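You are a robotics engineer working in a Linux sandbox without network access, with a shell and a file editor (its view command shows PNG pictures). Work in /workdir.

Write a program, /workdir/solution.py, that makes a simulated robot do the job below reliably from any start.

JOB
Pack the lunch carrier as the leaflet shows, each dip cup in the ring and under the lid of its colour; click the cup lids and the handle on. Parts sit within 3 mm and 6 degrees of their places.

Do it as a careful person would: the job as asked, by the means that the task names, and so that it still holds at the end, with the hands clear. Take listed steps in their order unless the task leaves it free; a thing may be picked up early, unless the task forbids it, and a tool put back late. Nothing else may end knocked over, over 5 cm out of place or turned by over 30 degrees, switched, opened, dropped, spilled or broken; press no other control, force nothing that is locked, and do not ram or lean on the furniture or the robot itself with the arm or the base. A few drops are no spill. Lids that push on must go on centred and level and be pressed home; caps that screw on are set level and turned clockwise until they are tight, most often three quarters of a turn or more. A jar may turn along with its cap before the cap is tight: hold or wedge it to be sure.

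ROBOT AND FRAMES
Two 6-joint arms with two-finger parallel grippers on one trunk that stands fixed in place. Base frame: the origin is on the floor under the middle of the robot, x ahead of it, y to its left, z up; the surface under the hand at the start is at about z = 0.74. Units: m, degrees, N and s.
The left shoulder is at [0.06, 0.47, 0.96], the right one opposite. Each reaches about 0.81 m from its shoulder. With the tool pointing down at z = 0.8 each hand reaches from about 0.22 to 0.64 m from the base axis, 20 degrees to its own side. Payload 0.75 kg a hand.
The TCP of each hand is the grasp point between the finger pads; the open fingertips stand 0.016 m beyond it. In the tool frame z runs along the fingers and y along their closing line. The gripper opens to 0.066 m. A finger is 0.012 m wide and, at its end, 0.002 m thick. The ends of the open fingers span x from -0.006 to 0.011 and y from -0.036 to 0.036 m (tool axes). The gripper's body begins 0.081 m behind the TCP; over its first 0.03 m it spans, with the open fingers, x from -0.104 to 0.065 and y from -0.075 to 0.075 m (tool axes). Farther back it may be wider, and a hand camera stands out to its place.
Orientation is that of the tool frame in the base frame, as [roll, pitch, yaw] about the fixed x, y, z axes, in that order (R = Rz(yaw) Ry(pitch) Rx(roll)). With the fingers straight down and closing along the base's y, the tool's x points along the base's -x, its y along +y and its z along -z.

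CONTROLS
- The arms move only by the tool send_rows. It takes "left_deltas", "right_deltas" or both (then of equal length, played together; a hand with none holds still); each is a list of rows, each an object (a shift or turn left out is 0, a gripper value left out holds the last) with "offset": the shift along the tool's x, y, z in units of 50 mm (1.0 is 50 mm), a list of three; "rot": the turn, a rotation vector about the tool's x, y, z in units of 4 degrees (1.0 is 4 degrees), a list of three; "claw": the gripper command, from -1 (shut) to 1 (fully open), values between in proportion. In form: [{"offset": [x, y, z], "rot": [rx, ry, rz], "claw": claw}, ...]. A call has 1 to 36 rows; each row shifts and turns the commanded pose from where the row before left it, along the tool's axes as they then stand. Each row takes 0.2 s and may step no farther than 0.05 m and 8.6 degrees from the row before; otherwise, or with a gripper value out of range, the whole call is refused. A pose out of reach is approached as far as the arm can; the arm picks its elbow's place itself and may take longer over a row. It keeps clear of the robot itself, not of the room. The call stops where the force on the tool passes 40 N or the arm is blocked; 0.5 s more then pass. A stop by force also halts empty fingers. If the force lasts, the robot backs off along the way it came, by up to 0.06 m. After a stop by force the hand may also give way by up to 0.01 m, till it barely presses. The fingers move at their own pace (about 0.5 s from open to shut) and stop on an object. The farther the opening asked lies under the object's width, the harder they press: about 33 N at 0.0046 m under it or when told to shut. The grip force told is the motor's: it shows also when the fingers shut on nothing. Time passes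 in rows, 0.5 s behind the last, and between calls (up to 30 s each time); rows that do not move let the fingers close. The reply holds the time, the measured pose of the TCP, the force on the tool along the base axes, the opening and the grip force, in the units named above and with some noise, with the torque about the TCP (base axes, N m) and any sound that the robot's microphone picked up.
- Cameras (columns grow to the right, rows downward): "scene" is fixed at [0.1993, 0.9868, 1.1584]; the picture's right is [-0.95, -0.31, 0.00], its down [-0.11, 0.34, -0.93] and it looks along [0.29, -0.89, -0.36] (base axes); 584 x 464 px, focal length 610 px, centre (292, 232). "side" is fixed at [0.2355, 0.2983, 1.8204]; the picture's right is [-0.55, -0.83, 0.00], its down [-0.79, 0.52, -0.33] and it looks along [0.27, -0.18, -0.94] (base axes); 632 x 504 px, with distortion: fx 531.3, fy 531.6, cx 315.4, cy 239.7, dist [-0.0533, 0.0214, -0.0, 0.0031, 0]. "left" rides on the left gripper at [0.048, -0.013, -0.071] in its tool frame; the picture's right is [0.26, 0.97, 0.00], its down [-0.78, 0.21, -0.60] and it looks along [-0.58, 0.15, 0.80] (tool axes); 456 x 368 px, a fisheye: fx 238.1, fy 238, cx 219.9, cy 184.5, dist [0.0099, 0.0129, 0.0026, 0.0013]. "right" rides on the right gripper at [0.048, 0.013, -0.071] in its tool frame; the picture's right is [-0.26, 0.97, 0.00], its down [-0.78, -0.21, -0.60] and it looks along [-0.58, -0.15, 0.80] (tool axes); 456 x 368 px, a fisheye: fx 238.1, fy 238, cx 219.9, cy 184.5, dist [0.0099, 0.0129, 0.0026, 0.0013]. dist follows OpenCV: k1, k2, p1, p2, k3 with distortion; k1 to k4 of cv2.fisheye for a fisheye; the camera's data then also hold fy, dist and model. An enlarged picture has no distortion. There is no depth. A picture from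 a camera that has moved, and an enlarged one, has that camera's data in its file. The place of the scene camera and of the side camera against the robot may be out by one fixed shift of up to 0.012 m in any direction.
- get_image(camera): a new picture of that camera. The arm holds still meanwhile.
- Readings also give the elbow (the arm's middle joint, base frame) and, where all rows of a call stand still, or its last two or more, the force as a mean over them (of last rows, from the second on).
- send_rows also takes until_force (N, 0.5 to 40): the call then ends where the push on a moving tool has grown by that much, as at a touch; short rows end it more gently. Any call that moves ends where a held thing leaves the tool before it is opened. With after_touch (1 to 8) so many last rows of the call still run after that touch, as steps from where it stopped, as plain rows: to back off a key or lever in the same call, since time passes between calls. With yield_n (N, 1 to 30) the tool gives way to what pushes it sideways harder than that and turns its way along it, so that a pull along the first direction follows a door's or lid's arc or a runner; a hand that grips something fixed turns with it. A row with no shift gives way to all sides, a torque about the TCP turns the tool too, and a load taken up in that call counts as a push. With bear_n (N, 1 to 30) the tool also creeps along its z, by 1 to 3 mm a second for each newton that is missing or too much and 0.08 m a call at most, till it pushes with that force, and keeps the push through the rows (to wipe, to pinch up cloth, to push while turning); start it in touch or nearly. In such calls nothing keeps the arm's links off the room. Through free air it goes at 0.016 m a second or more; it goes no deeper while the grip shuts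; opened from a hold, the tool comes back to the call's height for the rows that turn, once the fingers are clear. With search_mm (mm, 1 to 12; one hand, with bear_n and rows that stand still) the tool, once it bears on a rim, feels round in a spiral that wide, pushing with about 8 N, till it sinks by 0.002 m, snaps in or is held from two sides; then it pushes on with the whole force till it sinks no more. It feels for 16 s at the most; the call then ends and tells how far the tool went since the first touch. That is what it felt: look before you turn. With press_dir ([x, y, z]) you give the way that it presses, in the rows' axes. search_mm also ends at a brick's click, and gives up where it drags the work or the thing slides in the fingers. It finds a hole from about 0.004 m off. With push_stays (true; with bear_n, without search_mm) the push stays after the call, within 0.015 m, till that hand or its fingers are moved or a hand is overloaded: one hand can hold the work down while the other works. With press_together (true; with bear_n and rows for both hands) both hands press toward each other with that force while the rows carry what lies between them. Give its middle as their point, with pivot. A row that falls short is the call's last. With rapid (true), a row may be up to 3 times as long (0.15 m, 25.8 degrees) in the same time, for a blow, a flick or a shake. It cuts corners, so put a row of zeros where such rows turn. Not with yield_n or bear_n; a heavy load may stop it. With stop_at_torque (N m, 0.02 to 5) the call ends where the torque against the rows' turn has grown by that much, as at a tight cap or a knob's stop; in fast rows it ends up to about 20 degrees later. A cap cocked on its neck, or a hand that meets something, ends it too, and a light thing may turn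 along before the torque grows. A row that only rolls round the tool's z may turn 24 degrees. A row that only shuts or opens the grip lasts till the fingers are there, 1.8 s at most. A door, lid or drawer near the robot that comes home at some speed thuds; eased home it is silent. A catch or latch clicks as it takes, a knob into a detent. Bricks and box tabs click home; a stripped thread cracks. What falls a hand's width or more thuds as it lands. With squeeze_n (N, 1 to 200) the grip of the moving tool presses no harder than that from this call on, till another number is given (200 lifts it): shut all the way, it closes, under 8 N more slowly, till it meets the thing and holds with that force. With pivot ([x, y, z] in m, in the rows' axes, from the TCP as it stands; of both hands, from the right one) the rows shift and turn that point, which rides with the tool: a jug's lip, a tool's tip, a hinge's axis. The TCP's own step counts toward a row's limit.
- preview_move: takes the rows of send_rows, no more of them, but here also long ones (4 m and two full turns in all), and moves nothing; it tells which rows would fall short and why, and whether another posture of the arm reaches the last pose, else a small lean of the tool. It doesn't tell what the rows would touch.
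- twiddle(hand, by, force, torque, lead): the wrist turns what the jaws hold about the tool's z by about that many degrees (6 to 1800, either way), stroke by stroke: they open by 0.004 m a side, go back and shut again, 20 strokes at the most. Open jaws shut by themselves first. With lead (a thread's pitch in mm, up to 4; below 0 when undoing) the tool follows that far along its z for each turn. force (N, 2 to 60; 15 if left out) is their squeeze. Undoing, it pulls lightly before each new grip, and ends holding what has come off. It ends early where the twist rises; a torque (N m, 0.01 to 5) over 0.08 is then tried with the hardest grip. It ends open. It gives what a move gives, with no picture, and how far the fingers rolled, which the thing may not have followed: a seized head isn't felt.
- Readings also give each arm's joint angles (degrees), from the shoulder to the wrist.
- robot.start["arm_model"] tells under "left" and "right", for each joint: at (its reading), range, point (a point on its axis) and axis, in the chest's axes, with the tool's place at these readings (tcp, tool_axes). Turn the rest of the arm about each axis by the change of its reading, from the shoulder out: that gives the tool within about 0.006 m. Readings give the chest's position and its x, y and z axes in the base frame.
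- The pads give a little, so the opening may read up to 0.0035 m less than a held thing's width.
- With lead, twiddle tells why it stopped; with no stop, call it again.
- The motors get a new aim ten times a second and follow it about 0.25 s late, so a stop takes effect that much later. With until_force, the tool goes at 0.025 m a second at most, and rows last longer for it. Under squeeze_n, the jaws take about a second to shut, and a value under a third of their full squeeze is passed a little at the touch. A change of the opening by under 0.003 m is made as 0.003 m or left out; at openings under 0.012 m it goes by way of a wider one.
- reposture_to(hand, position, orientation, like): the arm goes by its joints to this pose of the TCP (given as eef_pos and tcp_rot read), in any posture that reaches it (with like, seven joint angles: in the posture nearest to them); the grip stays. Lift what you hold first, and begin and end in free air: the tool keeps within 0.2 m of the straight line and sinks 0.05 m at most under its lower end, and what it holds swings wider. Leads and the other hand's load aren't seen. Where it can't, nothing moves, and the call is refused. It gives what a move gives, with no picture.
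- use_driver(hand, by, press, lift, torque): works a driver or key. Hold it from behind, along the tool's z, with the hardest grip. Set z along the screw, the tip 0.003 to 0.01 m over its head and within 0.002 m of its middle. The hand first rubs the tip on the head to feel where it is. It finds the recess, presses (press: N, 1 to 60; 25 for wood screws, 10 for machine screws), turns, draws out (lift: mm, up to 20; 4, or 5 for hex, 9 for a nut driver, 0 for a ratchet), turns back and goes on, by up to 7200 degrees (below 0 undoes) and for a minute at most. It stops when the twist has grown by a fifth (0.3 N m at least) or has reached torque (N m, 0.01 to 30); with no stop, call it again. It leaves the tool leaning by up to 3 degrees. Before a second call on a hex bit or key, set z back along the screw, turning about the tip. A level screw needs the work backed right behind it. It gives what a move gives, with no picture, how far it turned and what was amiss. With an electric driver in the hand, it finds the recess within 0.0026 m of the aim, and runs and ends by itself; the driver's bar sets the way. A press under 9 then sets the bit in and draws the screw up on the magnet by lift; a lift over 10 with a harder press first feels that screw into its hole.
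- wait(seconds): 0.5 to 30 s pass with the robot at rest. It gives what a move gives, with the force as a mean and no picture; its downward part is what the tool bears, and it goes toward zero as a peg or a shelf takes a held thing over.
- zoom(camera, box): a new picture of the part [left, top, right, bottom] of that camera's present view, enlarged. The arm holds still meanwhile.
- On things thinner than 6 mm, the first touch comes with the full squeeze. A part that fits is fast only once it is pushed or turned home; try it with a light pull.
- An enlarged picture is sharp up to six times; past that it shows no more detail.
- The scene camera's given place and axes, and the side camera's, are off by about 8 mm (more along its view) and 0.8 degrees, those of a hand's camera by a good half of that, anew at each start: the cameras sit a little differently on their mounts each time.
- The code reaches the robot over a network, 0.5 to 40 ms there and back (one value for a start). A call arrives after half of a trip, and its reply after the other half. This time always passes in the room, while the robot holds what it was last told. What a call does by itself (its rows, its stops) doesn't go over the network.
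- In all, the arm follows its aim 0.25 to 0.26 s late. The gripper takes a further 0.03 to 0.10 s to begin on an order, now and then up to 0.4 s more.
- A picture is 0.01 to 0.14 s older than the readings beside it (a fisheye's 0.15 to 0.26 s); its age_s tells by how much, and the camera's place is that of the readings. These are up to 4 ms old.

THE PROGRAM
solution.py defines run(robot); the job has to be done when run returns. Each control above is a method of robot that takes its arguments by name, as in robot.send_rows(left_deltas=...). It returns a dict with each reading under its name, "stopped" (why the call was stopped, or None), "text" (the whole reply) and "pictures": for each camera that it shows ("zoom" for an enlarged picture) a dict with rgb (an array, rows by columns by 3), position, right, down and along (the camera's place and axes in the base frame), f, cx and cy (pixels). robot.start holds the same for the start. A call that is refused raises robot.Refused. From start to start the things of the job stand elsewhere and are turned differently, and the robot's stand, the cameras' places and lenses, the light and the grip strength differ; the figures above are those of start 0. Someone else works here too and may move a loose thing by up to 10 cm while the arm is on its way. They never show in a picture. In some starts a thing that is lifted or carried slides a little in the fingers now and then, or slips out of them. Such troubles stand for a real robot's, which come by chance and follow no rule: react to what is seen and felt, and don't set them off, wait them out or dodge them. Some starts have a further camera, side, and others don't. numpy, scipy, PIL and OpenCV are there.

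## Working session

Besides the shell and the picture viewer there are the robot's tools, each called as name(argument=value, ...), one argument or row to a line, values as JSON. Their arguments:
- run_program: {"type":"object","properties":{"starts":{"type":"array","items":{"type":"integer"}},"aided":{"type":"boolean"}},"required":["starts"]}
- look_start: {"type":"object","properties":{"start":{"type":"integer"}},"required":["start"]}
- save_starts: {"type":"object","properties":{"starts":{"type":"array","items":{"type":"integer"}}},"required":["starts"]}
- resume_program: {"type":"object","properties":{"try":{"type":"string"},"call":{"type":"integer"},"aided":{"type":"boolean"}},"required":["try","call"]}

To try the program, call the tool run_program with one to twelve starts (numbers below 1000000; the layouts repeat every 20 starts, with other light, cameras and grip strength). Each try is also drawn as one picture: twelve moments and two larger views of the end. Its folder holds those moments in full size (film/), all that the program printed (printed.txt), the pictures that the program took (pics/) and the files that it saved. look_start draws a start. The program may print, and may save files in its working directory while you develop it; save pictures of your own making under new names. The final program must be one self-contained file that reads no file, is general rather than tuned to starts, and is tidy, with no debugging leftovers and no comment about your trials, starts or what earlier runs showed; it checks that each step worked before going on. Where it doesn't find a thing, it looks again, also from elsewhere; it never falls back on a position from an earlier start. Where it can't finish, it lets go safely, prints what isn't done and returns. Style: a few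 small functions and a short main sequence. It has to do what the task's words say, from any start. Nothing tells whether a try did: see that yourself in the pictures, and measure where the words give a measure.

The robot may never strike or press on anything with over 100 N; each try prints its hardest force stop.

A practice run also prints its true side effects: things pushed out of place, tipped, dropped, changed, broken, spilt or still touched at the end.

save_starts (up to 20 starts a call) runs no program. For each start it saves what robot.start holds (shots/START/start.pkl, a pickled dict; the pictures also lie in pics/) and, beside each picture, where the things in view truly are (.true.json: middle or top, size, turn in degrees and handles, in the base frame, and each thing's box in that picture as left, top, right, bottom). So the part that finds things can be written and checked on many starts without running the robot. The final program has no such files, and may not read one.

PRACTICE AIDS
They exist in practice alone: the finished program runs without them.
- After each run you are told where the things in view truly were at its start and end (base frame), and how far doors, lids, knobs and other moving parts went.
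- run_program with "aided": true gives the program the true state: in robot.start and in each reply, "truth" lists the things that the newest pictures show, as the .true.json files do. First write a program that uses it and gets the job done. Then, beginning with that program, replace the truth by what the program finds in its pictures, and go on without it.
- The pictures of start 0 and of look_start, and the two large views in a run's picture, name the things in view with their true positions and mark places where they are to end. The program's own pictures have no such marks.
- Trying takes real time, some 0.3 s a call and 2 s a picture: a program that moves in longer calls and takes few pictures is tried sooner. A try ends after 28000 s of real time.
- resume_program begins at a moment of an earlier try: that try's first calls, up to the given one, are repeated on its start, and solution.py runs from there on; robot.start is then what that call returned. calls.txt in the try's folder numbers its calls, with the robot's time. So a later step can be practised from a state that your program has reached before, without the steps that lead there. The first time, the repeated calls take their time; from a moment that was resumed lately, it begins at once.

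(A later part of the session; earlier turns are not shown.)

```bash
cd /workdir/dev; cat f_plan.py g_steps.py z_dbg.py tl.py lay.py
```

```text
# ---------------------------------------------------------------- planning

HAND_POINTS = np.array([[0, -0.075, -0.081], [0, 0.075, -0.081], [0, -0.075, -0.11], [0, 0.075, -0.11], [0, 0, -0.1],
                        [0.065, 0, -0.071], [-0.104, 0, -0.11], [-0.104, 0, -0.15], [-0.05, 0, -0.13], TIP,
                        *(circle(0.045, z, 8)[0][k] for z in (-0.15, -0.2, -0.25) for k in range(8))])


def clearance(T, gap, points):
    """How far these points and the table lie outside a hand at T."""
    x, y, z = apply(inv(T), points).T
    back, y = TIP[2] - z, abs(y)
    fingers = [y - gap / 2 - 0.002 - np.minimum(0.44 * back, 0.03), x - 0.0083 - 0.2 * back, -0.0015 - 0.35 * back - x, -back]
    rail = [y - 0.075, abs(x) - 0.03, 0.095 - back]
    cameras = [y - 0.035, x - 0.065, -0.104 - x, 0.085 - back]
    outside = np.min([np.max(box + [back - top], 0) for box, top in ((fingers, 0.1), (rail, 0.25), (cameras, 0.17))])
    return min(outside, apply(T, HAND_POINTS)[:, 2].min() - TABLE + 0.008)


def strain(arm, T, lift, gap, obstacles):
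    """How awkward a pose is for an arm; infinite where it, or the pose so much higher, is out of reach."""
    if not arm.reaches(T) or not arm.reaches(shift(z=lift) @ T):
        return np.inf
    twist = abs(arm.joints(T)[[3, 5]]).max()
    return 100 * norm(arm.wrist(T)) + 0.1 * max(0, twist - 100) + 4000 * max(0, 0.008 - clearance(T, gap, obstacles))


def layout(bench):
    """The trays' middles, the middle of the gap between them, and the x of the table's near edge."""
    trays = np.array([bench.locate(side + ' tray')[:3, 3] for side in ('left', 'right')])
    return trays, trays.mean(0), trays[:, 0].mean() - 0.215


def obstacles(bench, *ignored):
    """Points on the parts as they stand, and on the leaflet behind the trays."""
    gap = layout(bench)[1]
    points = [[gap + (0.2 + 0.42 * z, y, z) for y in np.arange(-0.2, 0.21, 0.02) for z in np.arange(0, 0.27, 0.02)]]
    for name, T in bench.places.items():
        if name not in ignored:
            points += [outline_points(PARTS[name].outline, T), T[None, :3, 3][:int(PARTS[name].radius > 0)]]
    return np.concatenate(points)


def plan(bench, name, goals, lift, *ignored):
    """The least awkward way to bring a part to one of these poses: (arm, its pose, grasp, goal), or None."""
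    part, points, ways = PARTS[name], obstacles(bench, name, *ignored), []
    starts = turned(name, bench.locate(name))
    for arm in bench.arms:
        for grasp in part.grasps:
            put = [strain(arm, goal @ grasp, lift, part.width + 0.007, points) for goal in goals]
            if min(put) < np.inf:
                take = [strain(arm, T @ grasp, 0.04, part.width + 0.016, points) for T in starts]
                start = starts[np.argmin(take)]
                slant = np.degrees(np.arccos(np.clip([-grasp[2, 2], -(start @ grasp)[2, 2]], -1, 1))).mean()
                ways.append((min(put) + min(take) + slant, arm, start, grasp, goals[np.argmin(put)]))
    cost, *way = min(ways, key=lambda w: w[0], default=[np.inf])
    return way if cost < np.inf else None


def free_spots(bench, name, room, cost):
    """Level places for a part with so much room around it, the cheapest first."""
    trays, gap, edge = layout(bench)
    grid = np.array([(x, y) for x in np.arange(0.25, gap[0] + 0.15, 0.01) for y in np.arange(-0.3, 0.5, 0.01)])
    grid = grid[grid[:, 0] > edge + PARTS[name].radius + 0.015]
    space = cKDTree(obstacles(bench, name)[:, :2]).query(grid)[0] - PARTS[name].radius
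    on_tray = (abs(grid[:, None] - trays[:, :2]) < (0.17, 0.155)).all(2).any(1)
    costs = cost(grid) + 10 * np.maximum(0, room - space)
    return [shift(*grid[k], TRAY if on_tray[k] else TABLE) for k in np.argsort(costs) if space[k] > 0.005]


def reach(arm, spots):
    return norm(spots - arm.shoulder[:2], axis=1)


def lookout(eye, target, avoided):
    """A pose from which a hand sees a target between its fingers, clear of these points."""
    ray, options = unit([-0.018, 0, -0.016] - eye.camera[:3, 3]), []
    for swing, tilt, distance in product((0, -15, 15, -30, 30), (0, -10, 10, 20), (0.27, 0.3, 0.34)):
        T = (shift(*target) @ turn(z=swing - np.copysign(90, eye.shoulder[1])) @ turn(y=-tilt) @ DOWN
             @ shift(*-(eye.camera[:3, 3] + distance * ray)))
        if eye.reaches(T):
            crowding = 2000 * max(0, 0.04 - clearance(T, OPEN, avoided))
            options.append((0.5 * abs(swing) + abs(tilt) + 300 * distance + crowding, T))
    if not options:
        raise Failed('the carrier cannot be watched')
    return min(options, key=lambda o: o[0])[1]


# ---------------------------------------------------------------- handling

def pick_up(bench, arm, name, T, grasp):
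    part = PARTS[name]
    bench.other(arm).park()
    arm.grip(OPEN)
    hover = T @ grasp
    ahead = arm.camera[:3, 3] + part.distance * np.array([-0.28, 0, 0.96])
    hover[:3, 3] = apply(T, part.paint[1] * UP) - hover[:3, :3] @ (ahead * [1, 0, 1])
    arm.travel(arm.drawn_in(hover, 0.59))
    del bench.places[name]
    T = examine(arm, name, T, 0.02)
    if T is None:
        raise Failed(f'the {name} is not where it was')
    arm.move(T @ grasp @ shift(z=-0.05))
    arm.grip(part.width + 0.016)
    T, quality, _ = arm.look(outline_points(part.outline, T), 0.006).refine(part.outline, T, 0.002)
    if quality < 0.45:
        raise Failed(f'the {name} has moved')
    bench.places[name] = T
    arm.settle(T @ grasp @ shift(z=-0.03 if name != 'frame' else -0.045))
    arm.move(T @ grasp, 0.01)
    arm.settle(T @ grasp, 0.0015, 1)
    arm.grip(0, squeeze_n=part.squeeze)
    if not part.width - min(0.005, 0.6 * part.width) < arm.gap < part.width + 0.004:
        raise Failed(f'the fingers missed the {name}')
    arm.load, arm.held = name, inv(arm.pose) @ T
    arm.move(shift(z=0.04) @ arm.pose, 0.012)


def let_go(arm):
    arm.grip(arm.gap + 0.009)
    arm.load = None
    arm.move(arm.pose @ shift(z=-0.05), 0.015)


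def set_down(bench, arm, goal):
    name = arm.load
    arm.travel(shift(z=0.03) @ goal @ inv(arm.held))
    arm.move(shift(z=-0.002) @ goal @ inv(arm.held), 0.008)
    bench.places[name] = goal
    let_go(arm)


def shift_to(bench, name, goals):
    """Put a part at the first of these places that an arm can bring it to."""
    for goal in goals:
        way = plan(bench, name, turned(name, goal), 0.03)
        if way:
            arm, start, grasp, goal = way
            pick_up(bench, arm, name, start, grasp)
            return set_down(bench, arm, goal)
    raise Failed(f'the {name} is out of reach')


def fetch(bench, name, goals, lift, *ignored):
    """Bring a part to so far above one of its goals; by way of a spot between the arms, if need be."""
    way = plan(bench, name, goals, lift, *ignored)
    if not way:
        cost = lambda spots: np.maximum(reach(bench.left, spots), reach(bench.right, spots) - 0.03)
        shift_to(bench, name, free_spots(bench, name, 0.04, cost)[:60:4])
        way = plan(bench, name, goals, lift, *ignored)
    if not way:
        raise Failed(f'no arm can bring the {name} to its place')
    arm, start, grasp, goal = way
    pick_up(bench, arm, name, start, grasp)
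    arm.travel(shift(z=lift) @ goal @ inv(arm.held))
    return arm, goal


def steer(arm, eye, goal, within=0.0008, tries=4):
    """Bring the held part to a pose, as a camera sees it. Gives by how much it misses."""
    for _ in range(tries):
        arm.move(goal @ inv(arm.held), 0.012)
        miss = inv(goal) @ track(arm, eye, 0.004)[0]
        if norm(miss[:2, 3]) < within and abs(miss[2, 3]) < 0.002 and norm(angles(miss)) < 1.2:
            break
    return miss


def track(arm, eye, span):
    """Measure where the held part is. Gives its pose and the view."""
    outline, T = PARTS[arm.load].outline, arm.pose @ arm.held
    view = eye.look(outline_points(outline, T), span + 0.006)
    arm.hide_fingers(view)
    seen, quality, _ = view.locate(outline, [T], span)
    if quality < 0.5:
        raise Failed(f'the {arm.load} is not seen in the hand')
    arm.held = inv(arm.pose) @ seen
    return seen, view


# ---------------------------------------------------------------- the steps of the leaflet

def place_frame(bench):
    """Stand the frame where both arms can work on it, with its posts in line with the robot's x."""
    cost = lambda spots: 4 * np.maximum(0, reach(bench.left, spots) - 0.535) + reach(bench.right, spots)
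    spots = [T for T in free_spots(bench, 'frame', 0.012, cost) if T[2, 3] == TABLE]
    shift_to(bench, 'frame', spots[:40:4])
    bench.stack = ['frame']


def stack_outline(top, eye):
    """The frame's posts with the top tin on them, or the empty frame."""
    if top == 'frame':
        return frame_outline(eye)
    posts = only(posts_outline(eye), lambda p: p[:, 2] > SEATS[top] + 0.045)
    return posts + placed(PARTS[top].outline, shift(z=SEATS[top]), eye)


def see_stack(bench, eye, arm, span):
    """Measure where the frame stands, past the part that an arm holds over it."""
    outline = partial(stack_outline, [name for name in bench.stack if name == 'frame' or 'tin' in name][-1])
    view = eye.look(outline_points(outline, bench.places['frame']), span + 0.004)
    arm.hide_fingers(view)
    if arm.load:
        view.hide(outline_points(PARTS[arm.load].outline, arm.pose @ arm.held, view.pose[:3, 3]))
    F, quality, covariance = view.locate(outline, [bench.places['frame'] @ turn(z=a) for a in (0, -3, 3)], span)
    if quality < 0.5:
        raise Failed('the frame is not where it was')
    return F, covariance


def watch(bench, arm, goal):
    """Bring the other hand's camera to where it sees both posts and the part held over them."""
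    eye = bench.other(arm)
    hand = np.concatenate([apply(T, HAND_POINTS) for T in (arm.pose, goal @ inv(arm.held))])
    eye.grip(OPEN)
    eye.travel(lookout(eye, apply(bench.places['frame'], 0.15 * UP), hand))
    track(arm, eye, 0.02)
    F = stood(eye.learn(*see_stack(bench, eye, arm, 0.02)))
    track(arm, eye, 0.012)
    return eye, F


def thread_tin(bench, name):
    seat = SEATS[name]
    tips = POST_TOP - seat - 0.0334
    arm, goal = fetch(bench, name, turned(name, bench.places['frame'] @ shift(z=seat)), tips + 0.05)
    eye, F = watch(bench, arm, goal)
    goal = F @ inv(bench.places['frame']) @ goal
    steer(arm, eye, shift(z=tips + 0.04) @ goal, 0.002)
    steer(arm, eye, shift(z=tips + 0.008) @ goal)
    for height in *np.arange(tips - 0.012, 0.005, -0.035), 0.004, -0.003, -0.008:
        miss = steer(arm, eye, shift(z=height) @ goal, tries=1)
    let_go(arm)
    bench.places[name] = goal
    bench.stack.append(name)
    eye.park()


SEATS = {'blue tin': BASE, 'red tin': BASE + 0.05, 'yellow tin': BASE + 0.1}


def steps(bench):
    yield bench.survey
    yield partial(place_frame, bench)
    for name in SEATS:
        yield partial(thread_tin, bench, name)


# ================= development harness
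import pickle,time,sys,traceback,os
np.set_printoptions(precision=1,suppress=True,linewidth=220)
TRUE={'left tray':'rice and adobo tray','right tray':'carrier lid tray','frame':'carrier frame','lid':'carrier lid','handle':'carrier handle','blue tin':'blue rice tin','red tin':'red adobo tin','yellow tin':'yellow dip tin',**{c+' cup':c+' dip cup' for c in COLOURS},**{c+' cap':c+' cup lid' for c in COLOURS}}
class Dbg: calls=0; t=0; n=0; fits=[]; truth={}; out=None; cur=None
def log(*a):
    if Dbg.out is None: Dbg.out=open('log.txt','w')
    print(f'[{Dbg.calls} {Dbg.t:.0f}s]',*a,file=Dbg.out,flush=True)
class Rob:
    def __init__(s,r): s.r=r; s.start=r.start; s.Refused=r.Refused
    def __getattr__(s,k):
        def f(**kw):
            Dbg.calls+=1; r=getattr(s.r,k)(**kw); Dbg.t=r.get('t',Dbg.t)
            for t in r.get('truth',[]): Dbg.truth[t['name']]=t
            for key in r:
                if 'sound' in key and r[key]: log('   SOUND',r[key])
            if r.get('stopped'): log('   STOPPED',r['stopped'])
            if Dbg.n<0: log(r['text'])
            return r
        return f
def pz(T): return f'{T[:3,3]*1e3} yaw {heading(T[:,0]):.1f} lean {lean(T)[:2]}'
def tru(name):
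    t=Dbg.truth.get(TRUE.get(name))
    return f"| true {np.array(t['centre'])*1e3} yaw {t['yaw']} tilt {t['tilt']} foot {t['foot_top_z']}" if t else ''
def caller(skip=('locate','refine','fit','_fit','_move','settle','travel','f','wrapper')):
    f=sys._getframe(2); names=[]
    while f and len(names)<2:
        if f.f_code.co_name not in skip: names.append(f)
        f=f.f_back
    return names
_f=View.fit
def _fit(self,outline,T,blur,slack):
    r=_f(self,outline,T,blur,slack); c=caller(); loc=c[0].f_locals
    name=loc.get('name') or getattr(loc.get('arm'),'load',None) or ''
    if c[0].f_code.co_name=='see_stack': name='frame'
    Dbg.n+=1
    log(f'  fit#{Dbg.n} {c[0].f_code.co_name}<{c[1].f_code.co_name} {name} q {r[1]:.2f} {pz(r[0])} moved {(r[0][:3,3]-T[:3,3])*1e3} sd {np.sqrt(np.diag(r[2]))[:3]*1e3}',tru(name))
    im=self.picture['rgb'].copy(); im[self.free==0]=im[self.free==0]//2+np.uint8([0,0,50])
    for k,_,px,n in self.trace(outline,r[0]):
        for p in px:
            if abs(p).max()<3000: cv2.circle(im,tuple(int(v) for v in np.round(p*16)),12,(0,255,255),-1,cv2.LINE_AA,4)
    cv2.putText(im,f'{Dbg.n} {c[0].f_code.co_name} {name} {r[1]:.2f}',(3,14),0,.5,(255,0,255),1,cv2.LINE_AA)
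    cv2.imwrite(f'f{Dbg.n:04d}.jpg',im[...,::-1],[1,88])
    Dbg.fits.append(dict(n=Dbg.n,call=Dbg.calls,who=c[0].f_code.co_name,name=name,pose=self.pose,free=np.packbits(self.free),T0=T,T=r[0],q=r[1],cov=r[2],pic={k:v for k,v in self.picture.items() if k!='rgb'},jpg=cv2.imencode('.jpg',self.picture['rgb'],[1,95])[1]))
    return r
View.fit=_fit
_m=Arm.move
def _move(self,T,*a,**k):
    try: _m(self,T,*a,**k)
    finally:
        c=caller(); log(f' move {self.side[0]} {c[0].f_code.co_name} to {T[:3,3]*1e3} miss {(self.pose[:3,3]-T[:3,3])*1e3} {norm(angles(inv(T)@self.pose)):.1f}deg q {self.joints(self.read)[3:].round()} F {self.force} gap {self.gap*1e3:.1f}')
Arm.move=_move
_g=Arm.grip
def _grip(self,*a,**k): _g(self,*a,**k); log(f' grip {self.side[0]} {a} gap {self.gap*1e3:.1f} force',self.reply[self.side+'_gripper_force'])
Arm.grip=_grip
_p=plan
def plan(bench,name,goals,*a):
    t=time.process_time(); w=_p(bench,name,goals,*a)
    log(f'plan {name} {time.process_time()-t:.1f}s',w and f'{w[0].side} start {pz(w[1])} grasp {w[2][:3,3]*1e3} axis {w[2][:3,2].round(2).tolist()} goal {pz(w[3])} clear {clearance(w[1]@w[2],PARTS[name].width+.016,obstacles(bench,name,*a[1:]))*1e3:.0f} {clearance(w[3]@w[2],PARTS[name].width+.007,obstacles(bench,name,*a[1:]))*1e3:.0f}'); return w
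def save(bench,k):
    pickle.dump(dict(calls=Dbg.calls,places=bench.places,stack=bench.stack,k=k,arms=[{a:v for a,v in arm.__dict__.items() if a not in('robot','wide','reply')}|{'pic':arm.wide.picture} for arm in bench.arms]),open(f'state{k}.pkl','wb'))
def restore(robot,f):
    S=pickle.load(open(f,'rb')); bench=Bench.__new__(Bench); bench.places,bench.stack=S['places'],S['stack']; arms=[]
    for d in S['arms']:
        a=Arm.__new__(Arm); a.__dict__.update(d); a.robot=robot; a.wide=View(d['pic'],np.eye(4)); a.reply=robot.start; arms.append(a)
    bench.left,bench.right=bench.arms=tuple(arms); Dbg.calls=S['calls']; return bench,S['k']
def run(robot):
    robot=Rob(robot); bench,first=restore(robot,RESUME) if RESUME else (Bench(robot),0)
    try:
        for k,step in enumerate(steps(bench)):
            if k<first: continue
            if k>=LAST: break
            log(f'STEP {k}',getattr(step,'func',step).__name__,getattr(step,'args',[0])[1:],f'cpu {time.process_time():.0f}'); save(bench,k)
            step()
        save(bench,k+1); log('END')
    except Exception as e:
        log('ERROR',traceback.format_exc()); print('step',k,repr(e))
    pickle.dump(Dbg.fits,open('fits.pkl','wb'))
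import json,glob,pickle,sys,time
from PIL import Image
def load(*files):
    exec(''.join(open('/workdir/dev/'+f).read() for f in files),globals())
    np.set_printoptions(precision=1,suppress=True,linewidth=200)
def picfile(f):
    p=json.load(open(f[:-4]+'.json')); p['rgb']=np.array(Image.open(f).convert('RGB')); return p
def draw(view,items,scale=1,text=''):
    im=cv2.resize(np.ascontiguousarray(view.picture['rgb']),None,fx=scale,fy=scale,interpolation=cv2.INTER_CUBIC)
    f=cv2.resize(view.free,None,fx=scale,fy=scale); im[f==0]=im[f==0]//2+np.uint8([0,0,60])
    for o,T,c in items:
        for k,_,px,n in view.trace(o,T):
            for p in px:
                if abs(p).max()<3000: cv2.circle(im,tuple(int(v) for v in np.round(((p+.5)*scale-.5)*16)),16,c,-1,cv2.LINE_AA,4)
    for i,l in enumerate(text.split('\n')): cv2.putText(im,l,(3,14+14*i),0,.45,(255,255,0),1,cv2.LINE_AA)
    return im
def sheet(ims,cols,out='/tmp/m.png',scale=1):
    h=max(i.shape[0] for i in ims); w=max(i.shape[1] for i in ims)
    W=np.zeros((h*((len(ims)+cols-1)//cols),w*min(cols,len(ims)),3),np.uint8)
    for k,i in enumerate(ims): W[k//cols*h:k//cols*h+i.shape[0],k%cols*w:k%cols*w+i.shape[1]]=i
    if scale!=1: W=cv2.resize(W,None,fx=scale,fy=scale,interpolation=cv2.INTER_AREA)
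    Image.fromarray(W).save(out)
import json,glob,numpy as np
def layout(s):
    D={}
    for f in sorted(glob.glob(f'/workdir/shots/{s}/pics/*.true.json')+glob.glob(f'/workdir/shots/{s+20}/pics/*.true.json')):
        j=json.load(open(f)); 
        for t in (j if isinstance(j,list) else j.get('things',j.get('truth'))): D.setdefault(t['name'],t)
    return D
class DD(dict):
    def __missing__(s,k): return {'yaw':np.nan}
if __name__=='__main__':
  print(json.dumps(layout(0)['carrier handle'])); print(json.dumps(layout(1)['carrier handle']))
  for s in range(20):
    D=DD(layout(s)); c=lambda n:np.array(D[n]['centre'][:2]) if n in D else np.array([np.nan]*2)
    dl=lambda n:np.hypot(*(c(n)-[.06,.47])); dr=lambda n:np.hypot(*(c(n)-[.06,-.47]))
    tx=c('carrier lid tray')[0]; yc=np.nanmean([c('carrier lid tray')[1]+.285,c('rice and adobo tray')[1]-.285])
    print(f"{s:2d} tx {tx:.2f} yc {yc:+.3f} fr {c('carrier frame')} yaw {D['carrier frame']['yaw']:6.1f} L{dl('carrier frame'):.2f} R{dr('carrier frame'):.2f}| Ytin {c('yellow dip tin')} L{dl('yellow dip tin'):.2f} R{dr('yellow dip tin'):.2f} y{D['yellow dip tin']['yaw']:5.0f}| lid L{dl('carrier lid'):.2f} R{dr('carrier lid'):.2f} | hd R{dr('carrier handle'):.2f} y{D['carrier handle']['yaw']:5.0f}| B {dl('blue rice tin'):.2f} y{D['blue rice tin']['yaw']:4.0f} Rd {dl('red adobo tin'):.2f} y{D['red adobo tin']['yaw']:4.0f}|", *[f"{dl(n):.2f}" for n in('red dip cup','green dip cup','yellow dip cup','red cup lid')], *[f"{dr(n):.2f}" for n in('green cup lid','yellow cup lid')])
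```

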